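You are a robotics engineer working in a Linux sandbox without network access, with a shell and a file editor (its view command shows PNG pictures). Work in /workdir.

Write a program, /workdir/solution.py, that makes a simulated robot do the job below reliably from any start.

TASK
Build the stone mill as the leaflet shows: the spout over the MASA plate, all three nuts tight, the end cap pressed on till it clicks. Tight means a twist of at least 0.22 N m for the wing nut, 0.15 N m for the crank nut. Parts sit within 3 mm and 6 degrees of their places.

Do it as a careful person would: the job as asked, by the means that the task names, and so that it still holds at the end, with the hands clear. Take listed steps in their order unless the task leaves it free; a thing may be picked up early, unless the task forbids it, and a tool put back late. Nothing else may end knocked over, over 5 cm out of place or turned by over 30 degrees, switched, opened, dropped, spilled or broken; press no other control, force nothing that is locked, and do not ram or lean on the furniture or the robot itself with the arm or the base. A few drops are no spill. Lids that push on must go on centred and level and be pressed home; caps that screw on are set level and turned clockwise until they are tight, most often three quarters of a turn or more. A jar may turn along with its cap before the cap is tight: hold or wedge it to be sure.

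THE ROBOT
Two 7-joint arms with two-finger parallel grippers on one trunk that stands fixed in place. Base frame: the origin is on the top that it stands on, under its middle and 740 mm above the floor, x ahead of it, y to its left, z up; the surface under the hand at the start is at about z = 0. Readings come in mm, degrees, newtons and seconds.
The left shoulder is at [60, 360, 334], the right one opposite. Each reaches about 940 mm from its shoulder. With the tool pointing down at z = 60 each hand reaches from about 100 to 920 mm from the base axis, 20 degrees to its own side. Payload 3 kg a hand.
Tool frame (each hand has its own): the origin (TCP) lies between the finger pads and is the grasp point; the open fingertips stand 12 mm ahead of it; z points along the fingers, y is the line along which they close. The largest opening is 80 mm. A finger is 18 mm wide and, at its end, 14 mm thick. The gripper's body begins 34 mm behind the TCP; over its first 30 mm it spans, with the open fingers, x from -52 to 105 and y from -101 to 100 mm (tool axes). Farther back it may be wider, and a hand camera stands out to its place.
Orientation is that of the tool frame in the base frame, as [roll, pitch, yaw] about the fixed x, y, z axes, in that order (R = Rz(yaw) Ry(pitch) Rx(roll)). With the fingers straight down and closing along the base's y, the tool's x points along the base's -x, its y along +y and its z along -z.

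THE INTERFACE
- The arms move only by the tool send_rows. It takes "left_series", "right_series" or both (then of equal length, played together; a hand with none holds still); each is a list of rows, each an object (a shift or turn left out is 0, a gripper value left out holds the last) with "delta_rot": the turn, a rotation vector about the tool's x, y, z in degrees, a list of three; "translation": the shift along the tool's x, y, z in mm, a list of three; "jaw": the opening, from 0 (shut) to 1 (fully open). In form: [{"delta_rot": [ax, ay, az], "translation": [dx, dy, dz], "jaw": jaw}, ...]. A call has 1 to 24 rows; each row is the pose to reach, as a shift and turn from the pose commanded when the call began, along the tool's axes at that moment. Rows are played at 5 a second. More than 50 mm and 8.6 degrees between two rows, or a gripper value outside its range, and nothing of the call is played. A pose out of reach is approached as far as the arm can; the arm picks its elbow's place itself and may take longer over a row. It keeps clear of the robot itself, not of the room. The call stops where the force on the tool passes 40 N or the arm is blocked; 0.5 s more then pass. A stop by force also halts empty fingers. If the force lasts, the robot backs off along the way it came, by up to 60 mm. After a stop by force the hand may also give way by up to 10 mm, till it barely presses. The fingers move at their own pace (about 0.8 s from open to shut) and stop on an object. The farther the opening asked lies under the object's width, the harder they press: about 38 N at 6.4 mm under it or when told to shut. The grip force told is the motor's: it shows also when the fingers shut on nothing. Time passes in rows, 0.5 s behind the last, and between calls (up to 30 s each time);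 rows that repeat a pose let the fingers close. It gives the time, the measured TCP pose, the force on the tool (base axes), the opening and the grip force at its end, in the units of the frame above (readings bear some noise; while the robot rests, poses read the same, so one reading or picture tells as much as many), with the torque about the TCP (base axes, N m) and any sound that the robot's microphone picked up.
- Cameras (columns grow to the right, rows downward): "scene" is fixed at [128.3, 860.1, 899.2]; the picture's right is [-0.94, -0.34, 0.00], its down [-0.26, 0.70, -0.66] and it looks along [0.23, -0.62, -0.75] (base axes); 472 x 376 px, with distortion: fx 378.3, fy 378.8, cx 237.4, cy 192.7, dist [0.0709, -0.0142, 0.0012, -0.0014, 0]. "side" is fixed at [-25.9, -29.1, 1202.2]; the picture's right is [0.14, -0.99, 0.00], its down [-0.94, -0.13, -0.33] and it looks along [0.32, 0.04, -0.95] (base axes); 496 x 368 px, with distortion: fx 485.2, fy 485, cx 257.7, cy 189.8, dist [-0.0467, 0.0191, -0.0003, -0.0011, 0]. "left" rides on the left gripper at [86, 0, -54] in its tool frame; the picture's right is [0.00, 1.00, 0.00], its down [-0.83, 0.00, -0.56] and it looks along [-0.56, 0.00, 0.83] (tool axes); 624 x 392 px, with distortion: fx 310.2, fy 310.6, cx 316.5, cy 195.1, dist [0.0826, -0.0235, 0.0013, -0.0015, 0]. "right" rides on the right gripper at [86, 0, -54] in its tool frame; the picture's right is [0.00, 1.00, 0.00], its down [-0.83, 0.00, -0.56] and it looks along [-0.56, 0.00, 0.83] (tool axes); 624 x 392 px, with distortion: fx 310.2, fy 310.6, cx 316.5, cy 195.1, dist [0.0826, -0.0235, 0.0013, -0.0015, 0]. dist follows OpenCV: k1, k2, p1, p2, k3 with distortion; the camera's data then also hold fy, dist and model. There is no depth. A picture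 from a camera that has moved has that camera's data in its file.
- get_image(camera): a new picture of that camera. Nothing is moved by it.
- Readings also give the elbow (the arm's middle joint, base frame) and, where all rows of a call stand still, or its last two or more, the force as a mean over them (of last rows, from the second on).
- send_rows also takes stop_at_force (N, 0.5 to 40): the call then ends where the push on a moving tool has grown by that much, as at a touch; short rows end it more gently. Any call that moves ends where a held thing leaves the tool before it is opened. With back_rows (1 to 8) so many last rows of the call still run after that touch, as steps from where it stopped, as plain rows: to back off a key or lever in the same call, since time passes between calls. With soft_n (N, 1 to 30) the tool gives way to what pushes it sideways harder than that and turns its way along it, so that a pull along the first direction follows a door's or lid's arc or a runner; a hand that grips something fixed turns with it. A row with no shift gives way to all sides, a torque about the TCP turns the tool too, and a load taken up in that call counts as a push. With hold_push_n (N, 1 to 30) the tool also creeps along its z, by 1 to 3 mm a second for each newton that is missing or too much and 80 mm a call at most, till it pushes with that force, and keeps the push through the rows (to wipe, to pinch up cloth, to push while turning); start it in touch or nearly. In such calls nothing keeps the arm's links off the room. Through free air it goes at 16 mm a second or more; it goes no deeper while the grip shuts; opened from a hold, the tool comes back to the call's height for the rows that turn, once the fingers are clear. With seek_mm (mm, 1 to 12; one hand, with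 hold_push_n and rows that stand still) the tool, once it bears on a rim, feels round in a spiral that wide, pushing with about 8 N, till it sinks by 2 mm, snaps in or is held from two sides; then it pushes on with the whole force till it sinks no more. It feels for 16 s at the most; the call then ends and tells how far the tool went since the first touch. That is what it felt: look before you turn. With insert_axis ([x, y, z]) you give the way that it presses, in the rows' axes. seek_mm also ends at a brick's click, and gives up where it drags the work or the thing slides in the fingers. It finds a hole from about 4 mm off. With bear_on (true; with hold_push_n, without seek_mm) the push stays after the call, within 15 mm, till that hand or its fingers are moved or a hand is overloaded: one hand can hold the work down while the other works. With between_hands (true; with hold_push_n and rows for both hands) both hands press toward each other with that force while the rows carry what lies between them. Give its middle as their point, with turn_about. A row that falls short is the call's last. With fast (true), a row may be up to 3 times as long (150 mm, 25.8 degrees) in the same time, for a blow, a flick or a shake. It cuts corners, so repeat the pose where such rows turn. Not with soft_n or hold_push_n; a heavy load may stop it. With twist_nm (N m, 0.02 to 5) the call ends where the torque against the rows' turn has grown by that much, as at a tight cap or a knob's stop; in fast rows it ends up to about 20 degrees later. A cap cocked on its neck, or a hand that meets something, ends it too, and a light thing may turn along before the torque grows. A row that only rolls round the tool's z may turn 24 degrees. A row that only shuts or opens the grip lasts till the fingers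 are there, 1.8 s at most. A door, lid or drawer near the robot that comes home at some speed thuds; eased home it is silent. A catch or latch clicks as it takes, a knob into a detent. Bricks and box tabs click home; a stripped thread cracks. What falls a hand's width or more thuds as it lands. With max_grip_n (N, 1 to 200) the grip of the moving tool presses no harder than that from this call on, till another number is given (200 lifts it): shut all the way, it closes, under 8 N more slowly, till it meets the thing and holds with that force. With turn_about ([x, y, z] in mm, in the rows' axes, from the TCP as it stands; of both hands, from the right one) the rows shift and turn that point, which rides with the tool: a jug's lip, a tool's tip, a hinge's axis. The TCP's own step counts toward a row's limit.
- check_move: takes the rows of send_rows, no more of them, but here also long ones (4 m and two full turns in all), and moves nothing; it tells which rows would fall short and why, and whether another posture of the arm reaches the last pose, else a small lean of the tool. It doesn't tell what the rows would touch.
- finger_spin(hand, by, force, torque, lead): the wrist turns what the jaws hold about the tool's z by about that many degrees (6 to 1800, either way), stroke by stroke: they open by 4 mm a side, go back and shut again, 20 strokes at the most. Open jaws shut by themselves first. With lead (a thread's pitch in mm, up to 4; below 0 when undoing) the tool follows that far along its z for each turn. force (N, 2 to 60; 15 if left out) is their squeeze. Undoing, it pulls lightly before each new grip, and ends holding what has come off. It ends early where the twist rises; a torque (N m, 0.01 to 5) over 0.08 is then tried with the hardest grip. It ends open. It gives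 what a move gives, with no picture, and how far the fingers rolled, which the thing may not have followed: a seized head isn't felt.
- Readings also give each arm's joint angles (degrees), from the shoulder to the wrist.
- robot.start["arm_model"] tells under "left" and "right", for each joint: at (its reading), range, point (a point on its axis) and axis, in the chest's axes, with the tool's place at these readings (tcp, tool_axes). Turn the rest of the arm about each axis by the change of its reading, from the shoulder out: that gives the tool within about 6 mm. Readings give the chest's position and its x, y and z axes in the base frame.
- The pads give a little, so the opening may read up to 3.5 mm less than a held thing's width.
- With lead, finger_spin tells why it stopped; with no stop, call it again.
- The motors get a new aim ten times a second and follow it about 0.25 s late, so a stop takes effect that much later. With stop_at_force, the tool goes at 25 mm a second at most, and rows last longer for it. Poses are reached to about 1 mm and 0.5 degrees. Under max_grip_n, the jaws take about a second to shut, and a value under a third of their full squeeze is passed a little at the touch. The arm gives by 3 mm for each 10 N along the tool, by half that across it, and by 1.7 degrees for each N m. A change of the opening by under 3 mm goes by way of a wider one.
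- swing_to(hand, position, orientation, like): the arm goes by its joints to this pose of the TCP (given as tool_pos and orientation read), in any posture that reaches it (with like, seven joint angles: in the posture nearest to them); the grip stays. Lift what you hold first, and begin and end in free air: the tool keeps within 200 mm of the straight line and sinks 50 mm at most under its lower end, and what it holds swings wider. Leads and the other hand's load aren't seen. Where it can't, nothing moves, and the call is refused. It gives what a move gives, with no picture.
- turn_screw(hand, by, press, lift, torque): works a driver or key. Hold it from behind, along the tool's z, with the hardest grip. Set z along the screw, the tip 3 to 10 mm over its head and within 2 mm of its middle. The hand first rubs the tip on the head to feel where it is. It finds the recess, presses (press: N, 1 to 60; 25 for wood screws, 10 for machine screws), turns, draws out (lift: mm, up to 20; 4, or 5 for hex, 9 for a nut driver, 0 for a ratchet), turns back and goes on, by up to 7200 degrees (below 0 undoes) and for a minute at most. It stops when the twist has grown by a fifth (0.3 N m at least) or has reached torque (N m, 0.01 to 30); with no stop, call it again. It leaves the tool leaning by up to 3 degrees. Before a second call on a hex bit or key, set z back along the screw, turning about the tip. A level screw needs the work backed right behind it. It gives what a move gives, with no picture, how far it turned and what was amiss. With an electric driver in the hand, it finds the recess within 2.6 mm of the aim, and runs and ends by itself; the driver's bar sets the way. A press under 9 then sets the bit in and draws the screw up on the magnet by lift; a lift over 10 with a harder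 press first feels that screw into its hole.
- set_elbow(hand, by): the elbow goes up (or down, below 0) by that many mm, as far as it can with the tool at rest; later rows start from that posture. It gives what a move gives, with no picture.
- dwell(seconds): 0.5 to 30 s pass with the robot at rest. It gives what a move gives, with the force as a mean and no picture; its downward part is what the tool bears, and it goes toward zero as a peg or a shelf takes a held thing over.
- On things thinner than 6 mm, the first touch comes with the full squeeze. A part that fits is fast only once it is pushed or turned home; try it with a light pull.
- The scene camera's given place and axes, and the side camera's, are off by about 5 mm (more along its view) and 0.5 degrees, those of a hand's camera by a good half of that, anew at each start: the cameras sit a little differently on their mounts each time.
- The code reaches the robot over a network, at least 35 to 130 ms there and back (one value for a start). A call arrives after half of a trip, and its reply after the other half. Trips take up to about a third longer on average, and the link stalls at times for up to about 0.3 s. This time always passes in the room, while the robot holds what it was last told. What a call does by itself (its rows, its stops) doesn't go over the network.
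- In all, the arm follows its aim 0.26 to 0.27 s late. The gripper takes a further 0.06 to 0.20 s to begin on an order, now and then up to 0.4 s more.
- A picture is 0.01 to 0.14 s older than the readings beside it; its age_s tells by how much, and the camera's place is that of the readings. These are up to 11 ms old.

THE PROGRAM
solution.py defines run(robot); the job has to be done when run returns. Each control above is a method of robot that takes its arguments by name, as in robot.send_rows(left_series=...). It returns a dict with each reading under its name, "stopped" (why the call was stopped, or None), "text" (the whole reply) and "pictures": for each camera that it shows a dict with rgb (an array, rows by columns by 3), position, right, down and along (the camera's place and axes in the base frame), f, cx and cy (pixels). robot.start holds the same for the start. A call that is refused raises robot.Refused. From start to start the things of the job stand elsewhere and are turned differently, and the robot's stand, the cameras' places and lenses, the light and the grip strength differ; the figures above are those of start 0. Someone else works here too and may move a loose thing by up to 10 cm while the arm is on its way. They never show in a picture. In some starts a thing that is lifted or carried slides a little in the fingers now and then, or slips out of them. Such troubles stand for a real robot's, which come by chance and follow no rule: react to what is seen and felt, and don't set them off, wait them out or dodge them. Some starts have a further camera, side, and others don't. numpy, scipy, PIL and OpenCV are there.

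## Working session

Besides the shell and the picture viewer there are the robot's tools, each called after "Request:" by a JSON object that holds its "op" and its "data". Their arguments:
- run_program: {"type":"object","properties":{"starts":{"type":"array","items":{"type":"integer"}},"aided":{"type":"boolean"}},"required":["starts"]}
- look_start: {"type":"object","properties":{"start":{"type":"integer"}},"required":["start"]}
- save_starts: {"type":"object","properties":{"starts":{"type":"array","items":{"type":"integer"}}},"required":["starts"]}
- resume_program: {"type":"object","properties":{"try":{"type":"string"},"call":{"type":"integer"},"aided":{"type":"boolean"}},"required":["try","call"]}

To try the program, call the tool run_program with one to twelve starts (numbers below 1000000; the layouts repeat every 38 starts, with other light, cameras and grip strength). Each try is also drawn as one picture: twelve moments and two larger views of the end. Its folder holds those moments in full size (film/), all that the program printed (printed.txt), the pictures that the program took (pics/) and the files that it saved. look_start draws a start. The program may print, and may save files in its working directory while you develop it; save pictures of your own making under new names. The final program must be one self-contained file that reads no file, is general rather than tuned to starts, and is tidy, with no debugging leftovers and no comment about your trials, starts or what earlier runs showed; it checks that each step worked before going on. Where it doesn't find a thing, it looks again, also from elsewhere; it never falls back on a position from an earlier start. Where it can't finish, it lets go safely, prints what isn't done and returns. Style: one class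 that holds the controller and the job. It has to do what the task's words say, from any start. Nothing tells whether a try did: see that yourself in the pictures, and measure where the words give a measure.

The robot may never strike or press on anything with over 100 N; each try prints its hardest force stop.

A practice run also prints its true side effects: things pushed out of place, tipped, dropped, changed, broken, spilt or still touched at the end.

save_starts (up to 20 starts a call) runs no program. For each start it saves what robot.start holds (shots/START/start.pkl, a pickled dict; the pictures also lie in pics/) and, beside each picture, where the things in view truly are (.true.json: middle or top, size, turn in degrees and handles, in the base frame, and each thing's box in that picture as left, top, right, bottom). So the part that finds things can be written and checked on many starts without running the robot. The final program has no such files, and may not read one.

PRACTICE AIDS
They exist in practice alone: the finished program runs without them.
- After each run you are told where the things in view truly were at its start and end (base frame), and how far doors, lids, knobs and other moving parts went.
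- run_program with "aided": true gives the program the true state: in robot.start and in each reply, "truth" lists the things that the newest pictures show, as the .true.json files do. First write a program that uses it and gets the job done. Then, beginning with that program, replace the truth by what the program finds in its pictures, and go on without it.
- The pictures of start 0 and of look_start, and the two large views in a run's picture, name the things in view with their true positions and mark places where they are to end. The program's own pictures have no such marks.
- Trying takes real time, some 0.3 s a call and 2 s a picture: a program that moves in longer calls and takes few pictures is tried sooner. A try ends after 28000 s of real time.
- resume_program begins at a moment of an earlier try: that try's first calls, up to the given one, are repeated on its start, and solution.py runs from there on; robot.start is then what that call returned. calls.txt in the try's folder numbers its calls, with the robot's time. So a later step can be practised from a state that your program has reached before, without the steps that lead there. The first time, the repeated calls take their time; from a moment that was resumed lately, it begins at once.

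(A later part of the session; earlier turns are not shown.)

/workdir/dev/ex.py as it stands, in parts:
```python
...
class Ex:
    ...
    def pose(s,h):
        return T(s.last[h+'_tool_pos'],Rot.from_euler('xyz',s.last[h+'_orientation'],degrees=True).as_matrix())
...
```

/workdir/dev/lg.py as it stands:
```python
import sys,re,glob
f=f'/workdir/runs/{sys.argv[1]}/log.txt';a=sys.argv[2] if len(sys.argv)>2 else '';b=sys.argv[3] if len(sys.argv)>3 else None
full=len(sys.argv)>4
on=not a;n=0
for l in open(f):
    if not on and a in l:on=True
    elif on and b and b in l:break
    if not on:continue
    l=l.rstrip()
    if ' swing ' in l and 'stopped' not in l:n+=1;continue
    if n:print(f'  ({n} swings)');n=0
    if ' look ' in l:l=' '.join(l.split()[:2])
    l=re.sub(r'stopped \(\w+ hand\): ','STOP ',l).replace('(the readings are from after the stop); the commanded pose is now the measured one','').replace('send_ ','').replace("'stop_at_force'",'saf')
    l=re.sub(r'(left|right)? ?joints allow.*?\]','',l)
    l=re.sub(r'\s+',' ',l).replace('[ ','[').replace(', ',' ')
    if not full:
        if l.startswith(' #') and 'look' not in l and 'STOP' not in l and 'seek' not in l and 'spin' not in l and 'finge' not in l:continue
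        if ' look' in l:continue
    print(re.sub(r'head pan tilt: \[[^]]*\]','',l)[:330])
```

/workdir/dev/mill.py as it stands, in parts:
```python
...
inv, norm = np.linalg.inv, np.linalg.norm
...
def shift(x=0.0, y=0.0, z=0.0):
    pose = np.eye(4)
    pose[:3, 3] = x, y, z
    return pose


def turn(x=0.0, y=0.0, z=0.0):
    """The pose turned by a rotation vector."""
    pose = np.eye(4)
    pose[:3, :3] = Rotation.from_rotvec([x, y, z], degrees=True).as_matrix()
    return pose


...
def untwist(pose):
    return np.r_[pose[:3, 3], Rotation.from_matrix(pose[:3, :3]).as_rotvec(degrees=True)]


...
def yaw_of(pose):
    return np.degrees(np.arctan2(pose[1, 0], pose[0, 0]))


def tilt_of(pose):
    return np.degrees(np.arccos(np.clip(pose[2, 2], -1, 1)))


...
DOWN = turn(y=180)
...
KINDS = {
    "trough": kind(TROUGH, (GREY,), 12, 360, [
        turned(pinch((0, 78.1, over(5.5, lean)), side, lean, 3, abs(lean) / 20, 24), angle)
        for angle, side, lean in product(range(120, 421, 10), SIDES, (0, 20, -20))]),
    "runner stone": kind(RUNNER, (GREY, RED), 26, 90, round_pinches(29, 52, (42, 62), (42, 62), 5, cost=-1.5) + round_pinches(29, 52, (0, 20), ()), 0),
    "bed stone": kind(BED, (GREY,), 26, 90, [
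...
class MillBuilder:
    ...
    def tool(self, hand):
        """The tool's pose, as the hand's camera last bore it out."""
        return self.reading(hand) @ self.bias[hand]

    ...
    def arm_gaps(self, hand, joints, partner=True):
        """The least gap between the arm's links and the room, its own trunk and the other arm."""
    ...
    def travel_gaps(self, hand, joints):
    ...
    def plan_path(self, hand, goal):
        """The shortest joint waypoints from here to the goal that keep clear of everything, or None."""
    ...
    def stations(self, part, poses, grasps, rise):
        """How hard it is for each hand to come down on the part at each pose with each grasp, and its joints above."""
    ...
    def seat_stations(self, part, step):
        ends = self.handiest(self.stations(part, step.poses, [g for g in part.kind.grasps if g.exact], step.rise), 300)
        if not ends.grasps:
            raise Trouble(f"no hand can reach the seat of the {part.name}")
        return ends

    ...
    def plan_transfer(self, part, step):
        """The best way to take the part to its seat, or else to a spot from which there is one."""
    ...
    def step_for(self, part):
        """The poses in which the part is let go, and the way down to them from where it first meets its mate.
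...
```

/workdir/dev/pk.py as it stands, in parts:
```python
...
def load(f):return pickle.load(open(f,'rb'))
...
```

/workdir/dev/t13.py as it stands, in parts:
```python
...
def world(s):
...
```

```bash
cd /workdir; python3 dev/lg.py 018_start20 "CAL" | cut -c1-230
```

```text
CAL [384.9 130.7] -0.07471682565876096 [array([-4.5 3.8 -0.7 0.2 0.2 -0.3]) array([2.9 2.2 -1.8 -0.2 -0.1 -0.2])]
CHECKPOINT cheat 19
PART spindle
 plan spindle left True 2.08 [9.89 -0.0 108.0 90.0 -0.0 155.88]
  (8 swings)
 confirm [-0.0 -0.85 1.38 -0.37 -0.0 0.0] 0.58
 confirm [-0.17 1.07 -0.08 0.35 -0.0 0.0] 0.46
 confirm [-0.0 -0.18 0.28 -0.08 -0.0 -0.0] 0.55
 grasp [-0.01 -0.17 0.6 0.19 0.02 -0.0] [-0.02 -0.0 0.12 0.01 -0.1 -0.02] 11.9
  (6 swings)
 drift [-0.0 0.0 -0.0 0.0 0.0 -0.0] 0.0
 slid [0.05 0.08 -0.06 -0.06 0.07 0.08] 0.68 [0.23 0.12 -0.19 0.06 1.56 -0.03] 0.75 0.69
 TRUE spindle: true-bel[1.3 1. -0.8] @[1.1 0.3 161. ] yaw-175/5.0 tilt0/0.1 z[66.0 257.0]
 drift [-0.01 0.01 -0.0 0.0 0.0 -0.0] 0.01
 slid [0.05 0.01 -0.04 -0.01 0.05 -0.02] 0.68 [0.24 0.03 -0.39 0.16 1.13 -0.07] 0.73 0.69
 TRUE spindle: true-bel[0.4 0.9 -0.1] @[0.1 1.3 152. ] yaw-175/5.0 tilt0/0.2 z[57.0 247.0]
 felt 0 27.58 [0.0 0.0 0.0] [-0.48 0.39] [-0.9 0.3 -2.2]
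 felt 0 21.18 [0.0 0.0 0.0] [-0.57 -0.7] [-0.2 -0.6 -2.4]
 felt 0 13.59 [0.0 0.0 0.0] [-0.15 -0.8] [0.0 -1.5 -1.6]
 felt 0 4.8 [0.0 0.0 0.0] [-0.03 -0.71] [0.4 -2.0 -0.6]
 felt 0 0.6 [0.0 0.0 0.0] [-0.34 -0.61] [-0.4 -1.1 -1.6]
 seated at [-0.34 -0.62 4.6 -0.06 -0.07 5.17]
 drift [0.0 -0.0 0.0 0.0 0.0 -0.0] 0.0
 lies at [0.14 -0.79 3.8 0.21 -0.03 4.89] 0.67
 TRUE spindle: true-bel[-0. 0.4 0.2] @[0.1 -0.7 99. ] yaw-175/4.8 tilt0/0.2 z[4.0 195.0]
CHECKPOINT spindle 54
PART bridge
 plan bridge right True 2.95 [55.0 0.0 14.92 23.49 -0.0 178.46]
  (9 swings)
 confirm [-0.12 1.24 -0.0 0.0 0.0 0.1] 0.74
 confirm [-0.07 -0.07 -0.02 0.0 0.0 -0.04] 0.64
 confirm [-0.33 0.21 -0.0 0.0 -0.0 0.2] 0.46
 grasp [-0.0 -0.06 0.44 -0.17 -0.04 0.13] [-0.01 0.0 -0.03 0.01 0.05 0.0] 25.6
  (5 swings)
 drift [0.51 0.09 0.03 0.0 -0.03 -0.02] 0.82
 slid [-0.02 -0.0 0.06 -0.0 -0.02 -0.02] 0.71 [-0.11 -0.01 0.12 0.01 -0.03 -0.02] 0.73 0.71
 mate [0.0 0.0 0.0 0.0 -0.0 0.0] [0.14 -0.79 3.8 0.21 -0.03 4.89] 0.0
 TRUE bridge: true-bel[0.3 -1.6 -0.2] @[0.1 -0.7 213. ] yaw-90/-89.9 tilt0/0.1 z[207.0 219.0] | spindle: true-bel[-0. 0.4 0.2] @[0.1 -0.7 99. ] yaw-175/4.8 tilt0/0.2 z[4.0 195.0]
 drift [0.21 0.27 0.11 -0.0 -0.02 -0.01] 0.78
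 slid [-0.03 -0.01 0.02 0.01 0.0 -0.0] 0.72 [-0.1 -0.01 0.07 0.03 -0.01 -0.01] 0.73 0.71
 mate [0.0 0.0 0.0 0.0 -0.0 0.0] [0.14 -0.79 3.8 0.21 -0.03 4.89] 0.0
 TRUE bridge: true-bel[0.5 -2. 0.7] @[1.1 -3.7 205. ] yaw-90/-89.9 tilt0/0.0 z[199.0 211.0] | spindle: true-bel[-0. 0.4 0.2] @[0.1 -0.7 99. ] yaw-175/4.8 tilt0/0.2 z[4.0 195.0]
 felt 0 43.54 [0.0 0.0 0.0] [-0.32 0.32] [0.7 -0.4 -2.4]
 felt 0 28.44 [0.0 0.0 0.0] [0.05 -1.67] [-0.6 -0.5 -2.0]
 felt 0 15.04 [0.0 0.0 0.0] [-0.05 -0.01] [0.6 -0.5 -1.8]
 felt 0 0.54 [0.0 0.0 0.0] [-0.05 -0.21] [-0.7 0.4 -3.5]
 seated at [-0.05 -0.21 140.54 -0.04 0.03 -89.79]
 drift [0.09 0.16 0.15 0.01 -0.01 -0.01] 0.8
 lies at [0.15 -0.08 139.64 -0.04 -0.03 -89.81] 0.85
 TRUE bridge: true-bel[-0.1 -1.7 0.4] @[0.1 -1.7 146. ] yaw-90/-89.9 tilt0/0.0 z[140.0 152.0] | spindle: true-bel[-0. 0.4 0.2] @[0.1 -0.7 99. ] yaw-175/4.8 tilt0/0.2 z[4.0 195.0]
CHECKPOINT bridge 87
PART bush
 plan bush left True 2.86 [0.0 0.0 24.5 0.0 -0.0 45.0]
  (7 swings)
 confirm [-0.09 1.4 0.0 0.0 -0.0 -0.0] 0.59
 confirm [-0.44 -0.46 1.23 0.0 0.0 0.0] 0.52
 confirm [0.24 0.02 0.0 0.0 0.0 0.01] 0.46
 grasp [-0.44 -0.08 0.13 0.03 0.04 -0.18] [0.03 -0.02 -0.02 -0.02 0.04 0.0] 26.6
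  (3 swings)
 drift [0.43 -2.01 0.59 -0.06 -0.01 0.05] 0.56
 slid [0.04 -0.04 -0.05 0.01 0.04 0.0] 0.55 [0.52 -0.08 -0.42 0.01 0.18 0.0] 0.61 0.51
 mate [-0.03 0.07 -0.0 -0.57 -0.09 0.66] [0.11 -0.73 3.8 -0.36 -0.15 5.55] 0.54
 TRUE bush: true-bel[0.5 -1.5 -1.2] @[0.1 -0.7 218. ] yaw165/164.9 tilt0/0.1 z[207.0 229.0] | spindle: true-bel[0.2 -0.6 0.2] @[0.1 -0.7 99. ] yaw-175/5.5 tilt0/0.4 z[4.0 195.0]
 drift [0.65 -2.37 0.6 -0.07 -0.02 0.06] 0.56
 slid [0.05 -0.01 -0.03 -0.01 0.05 0.0] 0.56 [0.45 -0.03 -0.33 -0.0 0.16 0.0] 0.6 0.51
 mate [-0.03 0.08 -0.0 -0.25 0.34 1.03] [0.07 -0.65 3.8 -0.62 0.19 6.58] 0.53
 TRUE bush: true-bel[0.3 -1.6 -0.2] @[0.1 -0.7 209. ] yaw165/164.9 tilt0/0.1 z[198.0 220.0] | spindle: true-bel[-0.2 -1.1 0.2] @[0.1 -0.7 99. ] yaw-175/6.5 tilt0/0.7 z[4.0 195.0]
 felt 0 27.62 [0.0 0.0 0.0] [0.11 0.22] [-1.1 -0.3 -0.4]
 felt 0 12.92 [0.0 0.0 0.0] [0.89 1.11] [-0.9 1.2 1.4]
 felt 0 12.82 [0.0 0.0 0.0] [0.19 0.11] [-0.7 0.7 4.0]
 felt 1 12.72 [0.71 0.52 0.0] [0.99 0.41] [0.4 1.3 3.9]
 felt 2 3.62 [-0.3 -0.64 0.0] [0.01 -0.42] [-0.5 -0.2 -0.6]
 felt 0 0.72 [-0.3 -0.64 0.0] [0.31 -0.72] [-1.2 1.0 2.6]
 seated at [0.32 -0.72 140.72 -0.14 -0.05 164.97]
 drift [0.36 -2.14 0.48 -0.05 -0.02 0.06] 0.56
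 lies at [0.41 -0.63 140.22 0.05 -0.19 164.99] 0.76
 TRUE bush: true-bel[0.7 -1.1 -0.2] @[1.1 -1.7 151. ] yaw164/164.9 tilt0/0.1 z[140.0 162.0] | spindle: true-bel[-0.2 -1.1 0.2] @[0.1 -0.7 99. ] yaw-175/6.5 tilt0/0.7 z[4.0 195.0]
CHECKPOINT bush 120
PART first wing nut
 plan first wing nut left True 3.69 [0.0 0.0 15.5 0.0 -0.0 0.0]
  (4 swings)
 confirm [-0.61 0.66 -0.0 0.0 -0.0 0.1] 0.45
 confirm [-0.16 0.02 0.27 0.0 -0.0 0.0] 0.37
 confirm [-0.29 -0.62 0.0 0.0 0.0 -0.01] 0.32
 grasp [0.37 -0.3 -0.74 0.07 0.08 -0.16] [0.01 -0.0 -0.01 -0.03 0.02 -0.0] 15.0
  (3 swings)
 drift [0.7 -0.95 1.01 -0.05 -0.02 0.1] 0.67
 slid [0.01 -0.01 0.03 -0.01 0.07 -0.06] 0.56 [-0.13 -0.01 0.15 -0.0 0.13 -0.03] 0.57 0.6
 mate [0.02 0.01 -0.0 -0.81 0.47 -0.64] [0.09 -0.64 3.8 -1.46 0.61 5.94] 0.43
 TRUE first wing nut: true-bel[0.4 -1. 0.2] @[0.1 111.3 191. ] yaw-135/-135.0 tilt0/0.3 z[181.0 202.0] | spindle: true-bel[-0.9 -2.6 0.2] @[0.1 -0.7 99. ] yaw-175/5.9 tilt0/1.6 z[4.0 195.0]
 drift [0.75 -1.46 1.49 -0.08 -0.02 0.1] 0.67
 slid [0.01 -0.01 0.02 -0.01 0.08 -0.07] 0.57 [-0.06 -0.01 0.09 -0.0 0.15 -0.03] 0.58 0.6
 mate [0.02 -0.01 -0.0 -0.19 0.01 -0.4] [0.11 -0.65 3.8 -1.65 0.61 5.53] 0.41
 TRUE first wing nut: true-bel[0.3 -0.7 0.9] @[0.1 111.3 181. ] yaw-135/-134.9 tilt0/0.4 z[170.0 191.0] | spindle: true-bel[-0.9 -2.9 0.2] @[0.1 -0.7 99. ] yaw-175/5.5 tilt0/1.8 z[4.0 195.0]
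 felt 0 -0.65 [0.0 0.0 0.0] [-0.46 0.44] [-1.7 4.3 3.2]
 seated at [-0.46 112.44 159.35 0.15 -0.16 -134.85]
FAILED first wing nut RuntimeError('the first wing nut slipped out of the fingers')
```

```bash
cd /workdir; tail -n 8 runs/018_start20/log.txt | cut -c1-420; echo; tail -n 12 runs/018_start10/log.txt | cut -c1-330; echo;  python3 dev/lg.py 018_start21 "CAL" | cut -c1-260; python3 dev/lg.py 018_start6 "CAL" | cut -c1-200
```

```text
    mate [0.02, -0.01, -0.0, -0.19, 0.01, -0.4] [0.11, -0.65, 3.8, -1.65, 0.61, 5.53] 0.41
    TRUE first wing nut: true-bel[ 0.3 -0.7  0.9] @[  0.1 111.3 181. ] yaw-135/-134.9 tilt0/0.4 z[170.0, 191.0] | spindle: true-bel[-0.9 -2.9  0.2] @[ 0.1 -0.7 99. ] yaw-175/5.5 tilt0/1.8 z[4.0, 195.0]
  #139 240.6 send_ l n1 [-0.1  0.3 -0.2][ 0.  -0.2  0. ]  -> [385.1, 241.8, 186.0] [179.6, 0.2, 44.9] F[0.0, -0.9, -0.9] M[-0.06, 0.01, 0.0] o15.0 g32.0  
  #140 243.4 send_ l n11 [-0.  0.  0.][ 0.  0. -0.] {'hold_push_n': 3, 'insert_axis': [0.004558926793738448, -0.0025058704562441005, 0.9999864683083195]} -> [384.9, 241.9, 174.4] [179.7, 0.2, 45.0] F[-1.7, 4.3, 3.2] M[0.07, 0.03, -0.01] o14.9 g31.7  
    felt 0 -0.65 [0.0, 0.0, 0.0] [-0.46, 0.44] [-1.7, 4.3, 3.2]
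    seated at [-0.46, 112.44, 159.35, 0.15, -0.16, -134.85]
  #141 245.9 send_ l n8 [ 1.3 -2.3 -0. ][  0.8  -0.4 180. ] {'hold_push_n': 3, 'insert_axis': [0.004556296987931052, -0.002496430558588519, 0.99998650390504], 'twist_nm': 0.3} -> [384.7, 239.0, 182.6] [-178.0, 1.8, -91.9] F[-2.3, 5.9, 3.1] M[0.05, 0.16, -0.01] o3.0 g32.0 stopped in row 8 (left hand): the force on the tool passed its limit at 40 N (the readings are from after the stop); the commanded pose is now the m
FAILED first wing nut RuntimeError('the first wing nut slipped out of the fingers') 

    confirm [-0.14, 0.94, 0.0, -0.0, -0.0, 0.12] 0.64
  #137 272.1 send_ r n12 [-36.    0.3  39.3][0.1 0.  0. ] {'stop_at_force': 6} -> [421.0, -333.8, 51.1] [179.9, -41.8, 119.2] F[-0.5, 1.0, -0.7] M[0.0, 0.0, 0.02] o68.0 g0.1  
  #138 look right runner stone-pick
    confirm [-0.22, -0.17, 0.61, 0.0, -0.0, -0.13] 0.53
  #139 274.5 send_ r n4 [-3.8 -0.3  5. ][-0.1  0.   0.1] {'stop_at_force': 5} -> [421.4, -334.1, 44.6] [179.9, -41.8, 119.2] F[-0.2, -0.7, 0.0] M[0.01, -0.01, 0.07] o68.0 g0.1  
  #140 276.2 send_ r n1 [0. 0. 0.][0. 0. 0.]  -> [420.9, -334.5, 44.6] [180.0, -41.9, 118.9] F[-0.1, -0.2, -0.3] M[0.07, 0.06, -0.05] o51.4 g40.2  
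  #141 look right runner stone-pick
    confirm [-0.04, -0.34, -0.0, 0.0, -0.0, -0.36] 0.53
    grasp [-0.16, -0.02, 0.21, -0.04, 0.18, 0.26] [-0.12, -0.01, 0.05, -0.01, 0.07, -0.02] 51.4
  #142 278.5 send_ r n5 [ 40.1   0.1 -44.6][-0.  0. -0.]  -> [420.7, -334.4, 103.9] [-180.0, -41.9, 119.0] F[-0.7, 0.1, -6.9] M[0.0, 0.03, -0.01] o51.4 g40.5  
  #143 281.0 swing r like[  2.5 -13.    0.6 117.3   2.8  78.3  21. ] q[  1.8 -13.2   1.3 117.2   2.9  78.4  20.9] -> [538.5, -324.1, 437.5] [178.5, -3.2, 161.6] F[-0.3, -0.7, -0.4] M[0.01, 0.0, 0.0] o0.3 g30.7 stopped (right hand): the held thing left the tool; the commanded pose is now the measured one 
FAILED runner stone RuntimeError('the runner stone slipped out of the fingers') 

CAL [386.1 -19.5] 0.07260772484227364 [array([-0.6 -2.  -2.5 -0.5 -0.  0.1]) array([-0.5 -1.7 4.8 0.  0.4 -0.3])]
CHECKPOINT cheat 18
PART spindle
 plan spindle left True 2.26 [9.94 -0.0 143.0 73.21 -0.0 164.44]
  (7 swings)
 confirm [-0.0 1.0 1.12 -0.14 -0.0 0.0] 0.56
 confirm [-1.19 0.18 -1.15 0.06 -0.0 0.0] 0.56
 confirm [-0.0 0.43 0.07 0.54 -0.0 -0.0] 0.65
 grasp [-1.04 -0.08 1.08 0.22 0.04 -0.37] [0.02 0.01 0.12 -0.0 -0.1 -0.01] 11.5
  (6 swings)
 drift [-1.28 -0.1 0.58 0.01 0.03 0.02] 0.3
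 slid [0.01 -0.09 0.02 0.1 0.0 -0.12] 0.13 [-0.2 -0.03 1.08 -0.97 -4.17 1.43] 0.33 0.8
 TRUE spindle: true-bel[-6.9 14.3 5.7] @[-10.1 18.5 167. ] yaw120/-60.1 tilt27/4.1 z[80.0 255.0]
 drift [-1.94 1.18 1.5 0.07 0.06 0.03] 0.64
 slid [0.03 -0.04 0.03 -0.02 -0.01 0.05] 0.38 [-0.16 -0.1 0.48 0.06 -1.02 0.15] 0.41 0.8
 TRUE spindle: true-bel[-7.7 15.8 5.5] @[-7.1 15.5 157. ] yaw121/-60.1 tilt23/0.1 z[67.0 247.0]
 felt 0 23.99 [0.0 0.0 0.0] [-0.35 -0.07] [0.3 -0.8 -1.6]
 felt 0 12.27 [0.0 0.0 0.0] [-0.22 -0.78] [-1.0 -0.3 -1.5]
 felt 0 2.13 [0.0 0.0 0.0] [-0.51 0.06] [-0.1 0.1 0.0]
 felt 0 2.13 [0.0 0.0 0.0] [-0.51 0.06] [0.3 -0.5 1.1]
 felt 1 1.13 [0.0 0.0 0.0] [-0.37 0.15] [0.6 1.5 0.1]
 seated at [-0.37 0.15 5.13 0.11 0.28 -60.16]
 drift [-1.71 0.99 1.41 0.07 0.05 0.03] 0.56
 lies at [-0.17 -0.14 4.5 0.32 -0.13 -59.99] 0.12
 TRUE spindle: true-bel[74.5 -6. -75.5] @[73.9 -6.5 24. ] yaw-161/-59.9 tilt90/0.3 z[18.0 30.0]
CHECKPOINT spindle 52
PART bridge
 plan bridge right True 1.35 [-45.0 0.0 13.0 0.0 -0.0 180.0]
  (5 swings)
 confirm [-1.61 -0.62 0.0 0.0 -0.0 0.11] 0.59
 confirm [-0.21 0.12 -0.17 0.0 -0.0 0.06] 0.52
 confirm [0.03 -0.6 0.0 0.0 0.0 0.08] 0.0
 TROUBLE the bridge is not where it was
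  (2 swings)
FAILED bridge RuntimeError('the bridge is nowhere to be seen')
CAL [335.1 30.2] -0.022597170745878633 [array([1.5 3.8 0.8 0.2 -0.1 0.2]) array([2.1 1.1 1.3 -0.2 0.2 0.1])]
CHECKPOINT cheat 19
 room spindle inf 1.15
  (7 swings)
 confirm [-0.0 -1.25 -0.47 -0.22 -0.0 0.0] 0.55
 confirm [-0.7 -0.09 -0.03 0.11 -0.0 0.0] 0.53
 confirm [-0.0 0.17 0.31 0.01 -0.0 0.0] 0.64
 grasp [-0.8 -0.13 0.89 0.1 0.04 0.03] [-0.01 -0.01 0.06 -0.02 -0.09 -0.02] 11.9
  (5 swings)
 slid [-0.03 -0.13 -0.01 -0.02 -0.07 0.07] 0.57 [-0.49 0.02 2.23 -0.25 -1.47 0.2] 0.52 0.74
 confirm [-0.0 0.07 0.09 0.12 -0.0 0.0] 0.57
 room runner stone 0.27 0.28
 room hopper 0.12 0.31
 room first wing nut 1.26 1.31
 room crank 1.55 1.47
 room end cap 3.21 1.36
PART trough
 plan trough right True 4.98 [59.83 -50.2 17.5 -0.0 -0.0 -130.0]
  (7 swings)
 confirm [1.02 -0.84 0.0 -0.0 0.0 -0.32] 0.55
 confirm [0.08 0.1 0.39 -0.0 0.0 0.0] 0.56
 confirm [2.81 2.41 0.0 0.0 0.0 -2.65] 0.33
 grasp [-0.16 0.78 -0.46 -0.11 0.02 2.55] [-0.01 -0.0 0.02 0.06 -0.18 0.05] 3.6
FAILED trough RuntimeError('there is no free way for the right arm')
 TRUE trough: true-bel[0.3 1.5 -1.1] @[-32.1 238.8 70. ] yaw159/-110.9 tilt1/0.4 z[56.0 84.0]
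```

View /workdir/runs/018_start10/film.png

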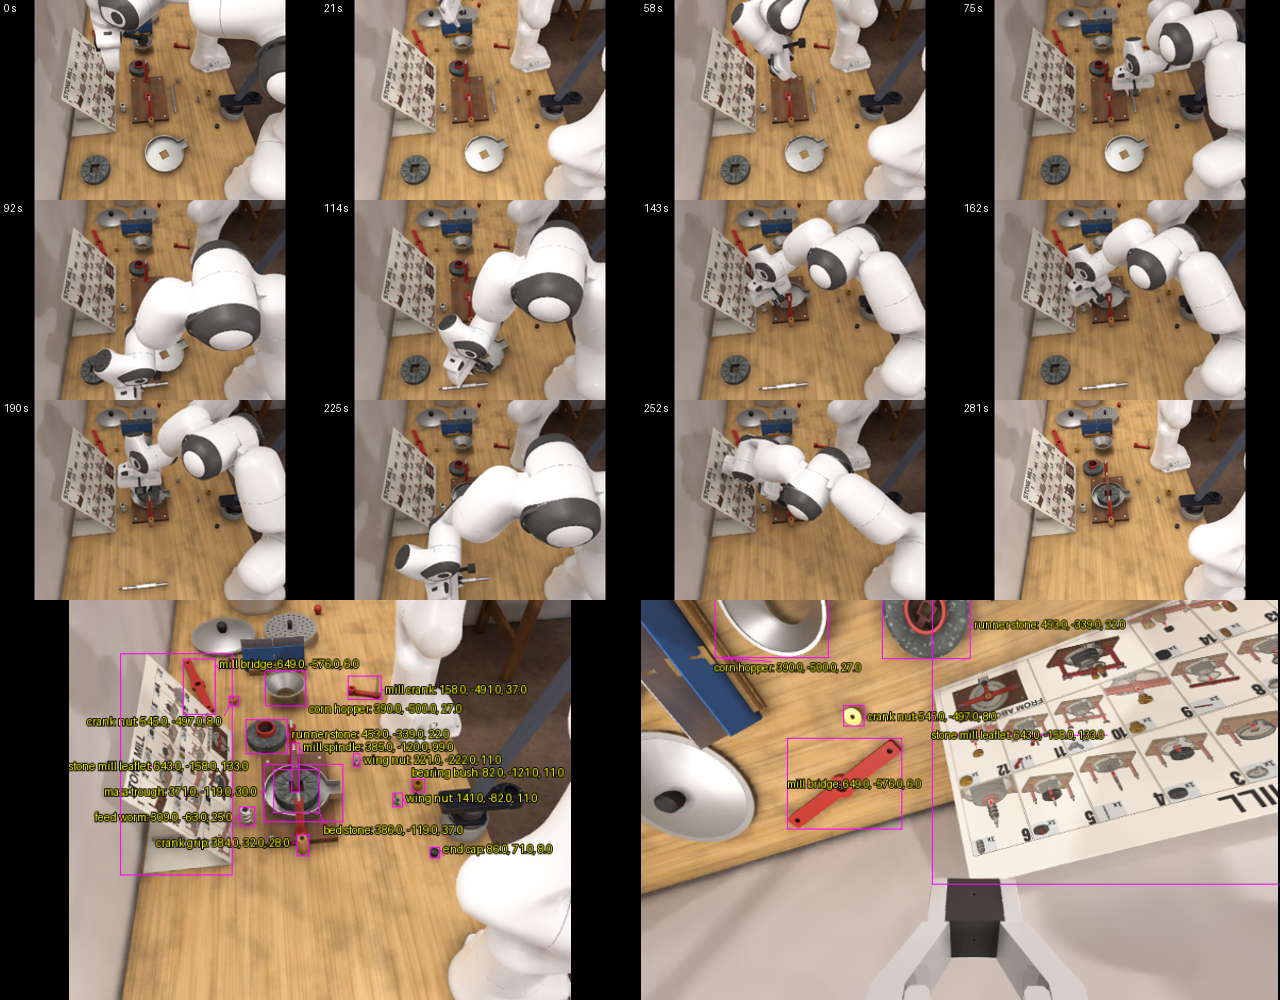

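```bash
cd /workdir; tail -n 3 runs/018_start10/calls.txt | cut -c1-400; ls runs/018_start10 | grep -v '^v' ; cat dev/ov.py; sed -n 1,200p src/c_arm.py
```

```text
141 276.2 s get_image
142 278.5 s send_rows
143 281.0 s swing_to
calls.txt
ck_bedstone.pkl
ck_cheat.pkl
ck_spindle.pkl
ck_trough.pkl
film
film.png
log.txt
pics
printed.txt
solution.py
from dv import *
def shapeof(n):return KINDS[n if n in KINDS else n.split(' ',1)[1]].shape
def show(v,names=None,size=500,full=False,pad=14):
    items=[]
    for h,l in v.load.items():
        if l and h==v.hand:items.append((l[0],shapeof(l[0]),v.tool@l[1]))
    held=[l[0] for l in v.load.values() if l]
    for n,(P,s) in v.world.items():
        if P is not None and n not in held and (s or (names and n in names)):items.append((n,shapeof(n),P))
    items.append(('base',BASE,v.base))
    if names:items.sort(key=lambda i:i[0] not in names)
    if full:
        im=cv2.resize(np.ascontiguousarray(v.rgb[::-1,::-1,::-1]),None,fx=size/624,fy=size/624,interpolation=cv2.INTER_AREA if size<624 else cv2.INTER_CUBIC)
        cv2.putText(im,v.name[:28],(3,12),0,.42,(255,0,0),1);return im
    return overlay(v,[i[1:] for i in items],size,label=v.name[:30],pad=pad)
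def V(run,n):return loadv(glob.glob(f'/workdir/runs/{run}/v{n:03d}_*.pkl')[0])
if __name__=='__main__':
    run=sys.argv[1];ims=[]
    full='full' in sys.argv;size=next((int(a[2:]) for a in sys.argv if a.startswith('s=')),500);cols=next((int(a[2:]) for a in sys.argv if a.startswith('c=')),3)
    for a in sys.argv[2:]:
        if a[0].isdigit():
            n,*names=a.split(':');ims.append(show(V(run,int(n)),names,size,full))
    mont(ims,'/workdir/v/a.png',cols)


# ---------------------------------------------------------------- the arms

def hand_balls():
    """Balls (x, y, z, radius) in the tool frame that fill the gripper without its fingers."""
    rows = [row_of_balls((x, -92, -39), (x, 92, -39), 5, 7) for x in (-14, 0, 14)]
    rows += [row_of_balls((0, -81, -56), (0, 81, -56), 21, 14),
             row_of_balls((0, -77, -78), (0, 77, -78), 25, 20),
             row_of_balls((0, -75, -104), (0, 75, -104), 28, 30),
             row_of_balls((0, 0, -95), (0, 0, -95), 33),
             row_of_balls((0, -76, -130), (0, 76, -130), 24, 40),
             row_of_balls((0, 0, -135), (0, 0, -245), 49, 22),
             row_of_balls((30, 0, -94), (76, 0, -75), 5, 6),
             row_of_balls((87, 0, -66), (87, 0, -66), 16)]
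    rows += [row_of_balls((x, -10, z), (x, 10, z), 4, 7)
             for x, z in ((72, -66), (83, -60), (93, -53), (101, -67), (-47, -46), (-47, -58),
                          (-47, -68), (-47, -77), (-36, -46))]
    return np.vstack(rows)


def finger_balls():
    """Balls in the tool frame that fill both fingers when they are shut."""
    tip = [(x, y, z, 3) for x, y, z in product((-6, 0, 6), (3, 11), (TIP - 3, 3, -3))]
    shank = [(x, y, z, 5.5) for x in (-4.5, 4.5) for y, z in ((13, -10), (17, -17), (20, -24), (20, -31))]
    return np.vstack([tip + shank, np.array(tip + shank) * (1, -1, 1, 1)])


TIP = 12.0
READY = (-15.0, 0.0, 115.0, 0.0, 80.0)
HAND_BALLS, FINGER_BALLS = hand_balls(), finger_balls()


def placed_fingers(poses, openings):
    spread = np.sign(FINGER_BALLS[:, 1:2]) * poses[:, None, :3, 1] * np.reshape(openings, (-1, 1, 1)) / 2
    return placed_balls(poses, FINGER_BALLS) + spread


def make_arm(model, chest):
    """The arm's chain and balls round its links, from the robot's own description."""
    points = apply(chest, model["point"])
    axes = unit(np.array(model["axis"]) @ chest[:3, :3].T)
    tool = np.eye(4)
    tool[:3, :3] = Rotation.from_matrix(np.array(model["tool_axes"]).T).as_matrix()
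    tool[:3, 3] = model["tcp"]
    shoulder, upper, elbow, wrist = points[0], points[2], points[3], points[4]
    fore = axes[4] * np.sign(axes[4] @ (wrist - elbow))
    strap = -np.sign(shoulder[1]) * axes[5]
    links = [(1, row_of_balls(shoulder - 65 * axes[1], shoulder + 65 * axes[1], 66)),
             (1, row_of_balls(between_points(shoulder, upper, 0.3), upper, 64)),
             (3, row_of_balls(elbow - 55 * axes[3], elbow + 55 * axes[3], 62)),
             (3, row_of_balls(wrist - 350 * fore, wrist - 200 * fore, 60, 50)),
             (4, row_of_balls(wrist - 160 * fore + 55 * strap, wrist - 50 * fore + 88 * strap, 44, 37)),
             (4, row_of_balls(wrist, wrist + 80 * strap, 56, 40))]
    return Record(at=np.array(model["at"]), limits=np.array(model["range"]).T, points=points, axes=axes,
                  cross=np.cross(np.eye(3), axes[:, None]), tool=chest @ tool, shoulder=shoulder,
                  side=np.sign(shoulder[1]), balls=np.vstack([b for _, b in links]),
                  ball_link=np.concatenate([[k] * len(b) for k, b in links]))


def between_points(start, end, share):
    return start + share * (end - start)


def link_motions(arm, joints):
    """How far each link has moved from its described place: (n, 7, 4, 4) for joints (n, 7)."""
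    angle = np.radians(joints - arm.at)[..., None, None]
    rotation = np.eye(3) + np.sin(angle) * arm.cross + (1 - np.cos(angle)) * (arm.cross @ arm.cross)
    motions = np.tile(np.eye(4), (len(joints), 7, 1, 1))
    motions[..., :3, :3] = rotation
    motions[..., :3, 3] = arm.points - (rotation @ arm.points[..., None])[..., 0]
    for k in range(1, 7):
        motions[:, k] = motions[:, k - 1] @ motions[:, k]
    return motions


def tool_poses(arm, joints):
    return link_motions(arm, np.atleast_2d(joints))[:, 6] @ arm.tool


def placed_balls(poses, balls):
    """Middles (n, m, 3) of balls that ride with each of the poses."""
    return balls[:, :3] @ poses[:, :3, :3].transpose(0, 2, 1) + poses[:, None, :3, 3]


def link_balls(arm, joints):
    motions = link_motions(arm, joints)[:, arm.ball_link]
    return (motions[..., :3, :3] @ arm.balls[:, :3, None])[..., 0] + motions[..., :3, 3]


def joint_room(arm, joints):
    return np.minimum(joints - arm.limits[0], arm.limits[1] - joints)


def solve_joints(arm, goals, seeds, rounds=25, comfort=0.0):
    """Joints near the seeds that reach the goal poses, and whether they do."""
    joints = np.array(seeds, float)
    for step in range(rounds + 1):
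        motions = link_motions(arm, joints)
        tool = motions[:, 6] @ arm.tool
        twists = Rotation.from_matrix(goals[:, :3, :3] @ tool[:, :3, :3].transpose(0, 2, 1)).as_rotvec()
        error = np.c_[(goals[:, :3, 3] - tool[:, :3, 3]) / 300, twists]
        if step == rounds:
            return joints, norm(error, axis=1) < 0.003
        axes = (motions[..., :3, :3] @ arm.axes[..., None])[..., 0]
        points = (motions[..., :3, :3] @ arm.points[..., None])[..., 0] + motions[..., :3, 3]
        rates = np.concatenate([np.cross(axes, tool[:, None, :3, 3] - points) / 300, axes], 2)
        jacobian = rates.transpose(0, 2, 1)
        push = np.radians(np.maximum(25 + arm.limits[0] - joints, 0) - np.maximum(25 + joints - arm.limits[1], 0))
        push *= comfort * (step < rounds - 4)
        error -= (jacobian @ push[..., None])[..., 0]
        damping = (1e-4 + 0.03 * (error ** 2).sum(1))[:, None, None] * np.eye(6)
        change = (rates @ np.linalg.solve(jacobian @ rates + damping, error[..., None]))[..., 0] + push
        change *= np.minimum(1, 0.5 / np.maximum(np.abs(change).max(1, keepdims=True), 1e-9))
        joints = np.clip(joints + np.degrees(change), arm.limits[0] + 2, arm.limits[1] - 2)


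def posture_seeds(arm, goals):
    """First guesses (n, k, 7) of the joints for each goal, with the elbow and the wrist in several places."""
    wrist = goals[:, :3, 3] - 207 * goals[:, :3, 2] - arm.shoulder
    bearing = -arm.side * np.degrees(np.arctan2(wrist[:, 1], wrist[:, 0]))
    lean = np.interp(norm(wrist[:, :2], axis=1), (200, 450, 750), (-10, 10, 60))
    bend = np.interp(norm(wrist, axis=1), (250, 500, 720), (165, 120, 50))
    seeds = []
    for swivel, roll in ((0, 0), (0, 70), (0, -70), (55, 0), (-55, 0), (55, 90), (-55, -90), (-90, 70), (90, -70)):
        seed = np.c_[bearing - 0.7 * swivel, lean + 0.25 * abs(swivel), 0 * lean + swivel, bend,
                     0 * lean + roll, 0 * lean + 60, 0 * lean - 45]
        rest = inv(tool_poses(arm, seed)) @ goals
        spin = np.degrees(np.arctan2(rest[:, 1, 0] - rest[:, 0, 1], rest[:, 0, 0] + rest[:, 1, 1]))
        seed[:, 6] += spin * np.sign(arm.axes[6] @ arm.tool[:3, 2])
        seeds.append(np.clip(seed, arm.limits[0] + 10, arm.limits[1] - 10))
    return np.stack(seeds, 1)


def posture_cost(arm, joints):
    """Low for a posture with a raised elbow and room at every joint."""
    cramped = (np.maximum(22 - joint_room(arm, joints), 0) ** 2).sum(-1) / 100
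    return (cramped + (joints[..., 2] / 90) ** 2 + (joints[..., 4] / 110) ** 2
            + (np.maximum(45 - joints[..., 3], 0) / 12) ** 2 + (np.minimum(joints[..., 1], 0) / 60) ** 2)


HAND_HULL = np.vstack([row_of_balls((0, -70, -70), (0, 70, -70), 42, 35), row_of_balls((0, -35, -8), (0, 35, -8), 25, 35),
                       row_of_balls((0, 0, -135), (0, 0, -245), 50, 55), row_of_balls((0, -70, -125), (0, 70, -125), 32, 140),
                       row_of_balls((87, 0, -66), (87, 0, -66), 22)])
POLE = solid(lathe([(0, 52), (85, 52)]), block((-115, 58), (-28, 28), (85, 118)),
             loft([(110, 0, 0, 0, 22), (850, -165, 0, 0, 22)]), block((-200, -70), (-70, 70), (830, 940)))
PEDESTAL = solid(lathe([(0, 76), (60, 70), (140, 58), (280, 58)]),
                 loft([(0, -70, 55, 65, 30), (90, -45, 35, 35, 30), (140, -10, 20, 20, 30)]))
KEEP_OFF = 140.0


def ball_gaps(middles, radii, other_middles, other_radii):
    """The least gap between two sets of balls, for each of n placings."""
    apart = norm(middles[:, :, None] - other_middles[:, None], axis=-1)
    return (apart - radii[:, None] - other_radii).min((1, 2))
```

```bash
cd /workdir/dev; export OMP_NUM_THREADS=1 OPENBLAS_NUM_THREADS=1; grep swing ../runs/018_start6/log.txt | tail -8 | cut -c1-200; cat > t28.py <<'E'
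from t13 import *
b=world(6);b.parts['spindle'].pose=shift(360,455)@turn(z=-165)@KINDS['spindle'].rest
p=b.parts['trough'];st=b.step_for(p);ends=b.seat_stations(p,st);starts=b.stations(p,[p.pose],ends.grasps,60)
for k,g in enumerate(ends.grasps):
    print(k,untwist(g.pose@DOWN)[:3],round(yaw_of(g.pose)),round(tilt_of(g.pose@DOWN)),ends.costs[:,0,k],starts.costs[:,0,k]) if np.isfinite(ends.costs[:,0,k]+starts.costs[:,0,k]).any() else 0
m=b.plan_transfer(p,st);print(m.hand,m.pick_joints,m.place_joints)
b.state[m.hand+'_joint angles']=m.pick_joints;b.state[m.hand+'_opening']=3;b.load[m.hand]=Record(part=p,pose=inv(m.grasp.pose))
print(b.travel_gaps(m.hand,np.array([m.pick_joints,m.place_joints])),b.arm_gaps(m.hand,np.array([m.pick_joints,m.place_joints])))
t=time.time();print(b.plan_path(m.hand,m.place_joints),time.time()-t)
E
python3 t28.py
```

```text
  #39 92.1 swing l like[-16.8  14.4  -0.3 147.7  -1.3  47.8  -0.9] q[-14.5  14.5  -2.4 147.7  -0.7  47.7  -1.5] -> [372.7, 458.7, 55.7] [179.9, -29.9, -165.0] F[0.0, 0.3, -2.4] M[0.02, -0.03, 0.01] o1
  #46 115.5 swing l like[-50.6  -7.3  -0.3 124.7  -0.4  71.4  -1. ] q[-49.5  -7.2  -1.2 124.8  -0.6  71.4  -0.9] -> [359.8, 729.0, 334.8] [179.8, -9.0, -130.4] F[0.7, -0.6, 0.2] M[-0.01, 0.0, -0.01] o
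  #47 116.9 swing l like[-65. -15.   0. 115.   0.  80.  -1.] q[-65.5 -15.1   0.5 115.1   0.3  79.9  -1.2] -> [262.6, 793.0, 467.7] [-179.8, 0.0, -116.1] F[-0.4, 0.3, -0.2] M[-0.06, 0.03, -0.02] o27.7 
  #48 120.7 swing r like[-12.2  -2.1  15.6 111.5  -3.3  71.5  -5.9] q[-15.2  -2.   18.3 111.5  -3.1  71.6  -6.1] -> [605.0, -338.5, 393.8] [-176.6, -1.5, -169.8] F[-0.4, 1.4, 0.9] M[0.02, 0.01, 0.02] 
  #49 123.7 swing r like[ 37.7  10.1  30.2 108.2  -6.5  63.4 -39.9] q[ 36.5  10.   31.2 108.4  -6.4  63.3 -39.9] -> [304.2, 183.9, 325.2] [-179.7, -0.5, -69.8] F[-0.8, -0.9, -0.5] M[-0.02, -0.01, 0.01
  #50 124.6 swing r like[ 43.6  11.6  31.9 107.9  -6.9  62.4 -43.9] q[ 40.5  11.9  35.1 107.9  -7.8  62.4 -43.4] -> [232.3, 216.6, 317.4] [-179.9, 0.0, -57.9] F[0.0, 0.0, 0.3] M[0.0, -0.03, -0.02] o27
  #51 126.6 swing r like[ 48.1  25.9  26.3 115.5 -16.7  42.2 -37.4] q[ 47.3  26.1  27.  115.6 -17.1  42.  -37.2] -> [231.4, 217.2, 146.9] [180.0, 0.2, -58.1] F[-0.1, 0.5, -0.6] M[0.0, 0.01, -0.02] o27
  #52 127.6 swing r like[ 51.2  33.9  22.2 114.8 -21.4  35.2 -34.4] q[ 50.   34.2  23.3 114.8 -22.3  35.2 -33.8] -> [231.4, 217.1, 77.0] [179.9, 0.2, -58.1] F[-0.9, 0.5, 0.3] M[0.01, -0.02, 0.03] o27.
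1 [-67.64  39.05  17.5 ] -120 0 [2.84 1.62] [3.47  inf]
4 [-59.83  50.2   17.5 ] -130 0 [2.99 1.63] [3.02  inf]
8 [-50.2   59.83  17.5 ] -140 0 [3.07 1.77] [2.69 5.25]
10 [-67.64 -39.05  19.85] -60 20 [2.91 1.42] [4.28  inf]
11 [-67.64  39.05  19.85] 60 20 [1.52 1.69] [3.01  inf]
12 [-59.83  50.2   19.85] -130 20 [2.52 1.52] [2.77  inf]
14 [-50.2   59.83  19.85] -140 20 [3.05 1.6 ] [2.5  5.96]
16 [-67.64  39.05  19.85] -120 20 [2.54 1.65] [3.01  inf]
17 [-39.05  67.64  19.85] -150 20 [3.58 1.73] [2.2  3.65]
20 [ 59.83 -50.2   17.5 ] 50 0 [2.79 3.03] [inf 1.6]
21 [-26.71  73.39  19.85] -160 20 [2.89 1.83] [1.91 2.44]
22 [-59.83 -50.2   19.85] 130 20 [2.53 2.25] [ inf 4.33]
25 [-67.64 -39.05  19.85] 120 20 [2.92 2.41] [ inf 3.35]
27 [-26.71  73.39  19.85] 20 20 [3.23 2.83] [1.91 2.07]
right [ 51.19  33.86  22.19 114.8  -21.39  35.24 -34.36] [  44.75   19.05    0.6   141.1    -0.57   19.84 -184.15]
[23.92 10.88] [30.05 40.  ]
None 4.95451021194458
```

```bash
cd /workdir; grep -h -i "heard" runs/01[3-7]*/log.txt | sed 's/.*\(.\{30\}heard.\{60\}\).*/\1/' | sort | uniq -c | head; grep -h -o "heard.*" runs/01[3-8]*/log.txt | cut -c1-100| sort | uniq -c | head; cd dev; python3 - <<'E'
from t13 import *
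b=world(6)
for h,a in b.arms.items():print(h,a.axes[6]@a.tool[:3,2],a.limits.T)
E
```

```text
      1  as far along as the tool got heard: snap stopped in row 7 (left hand): the force on the tool c
      1 g0.0 the grip shut on nothing heard: thud fingers rolled: 240.0 strokes: 2 stopped: the grip sh
      1 heard: thud
      1 heard: snap stopped in row 7 (left hand): the force on the tool changed by as much as was asked; the
      1 heard: thud
      1 heard: thud fingers rolled: 240.0 strokes: 2 stopped: the grip shut on nothing
left -1.0000000000000002 [[-164.  164.]
 [ -99.   99.]
 [-164.  164.]
 [   6.  174.]
 [-164.  164.]
 [ -33.  179.]
 [-209.  119.]]
right 1.0 [[-164.  164.]
 [ -99.   99.]
 [-164.  164.]
 [   6.  174.]
 [-164.  164.]
 [ -33.  179.]
 [-209.  119.]]
```

```bash
cd /workdir; grep swing runs/018_start20/log.txt | tail -1 | cut -c1-200; grep -h -B1 -A1 "heard: thud" runs/01[3-7]*/log.txt | cut -c1-250 | head -20; python3 - <<'E'
import pickle
d=pickle.load(open('shots/1/start.pkl','rb'));print(d.keys());print(d['text'][:1500])
E
```

```text
  #135 237.0 swing l like[  19.8  -21.7    0.   164.5    0.    37.2 -115.2] q[  20.1  -21.7   -0.2  164.5   -0.2   37.2 -114.9] -> [384.8, 242.0, 195.2] [-180.0, -0.1, 44.9] F[-0.4, -0.3, 0.0] M[0.02,
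  #46 look left second wing nut-nut
  #47 98.1 finge l {'by': 720, 'force': 20, 'torque': 0.3, 'lead': 2} -> [384.0, 490.3, 177.4] [179.8, -0.1, 150.1] F[-0.3, -0.6, 0.1] M[-0.01, 0.02, -0.01] o0.0 g0.0 the grip shut on nothing heard: thud fingers rolled: 240.0 strokes: 2 stopped: the 
ight_tool_pos: [263.1, -793.6, 467.7]
--
chest axes: [[1.0, 0.0, 0.0], [0.0, 1.0, 0.0], [0.0, 0.0, 1.0]]
heard: thud
fingers rolled: 240.0
dict_keys(['stopped', 'text', 't', 'left_tool_pos', 'left_orientation', 'left_force', 'left_moment', 'left_opening', 'left_grip_force', 'left_joint angles', 'left_elbow', 'right_tool_pos', 'right_orientation', 'right_force', 'right_moment', 'right_opening', 'right_grip_force', 'right_joint angles', 'right_elbow', 'chest position', 'chest axes', 'pictures', 'arm_model'])
t: 0.0
left_tool_pos: [498.0, 312.1, 320.6]
left_orientation: [-180.0, 0.0, 180.0]
left_force: [0.7, 1.5, -0.6]
left_moment: [-0.01, 0.02, 0.0]
left_opening: 79.9
left_grip_force: 0.0
left_joint angles: [3.9, -17.6, 2.3, 139.5, 0.8, 58.1, 5.6]
left_elbow: [44.3, 357.0, 660.5]
right_tool_pos: [631.9, -187.4, 347.7]
right_orientation: [180.0, 0.0, -180.0]
right_force: [-0.4, 0.0, 0.1]
right_moment: [0.01, 0.01, 0.02]
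right_opening: 80.0
right_grip_force: 0.1
right_joint angles: [12.4, 7.9, 4.6, 106.2, -0.7, 66.0, 17.3]
right_elbow: [180.5, -330.3, 634.8]
chest position: [-0.1, 0.1, 334.0]
chest axes: [[1.0, 0.0, 0.0], [0.0, 1.0, 0.0], [0.0, 0.0, 1.0]]
```

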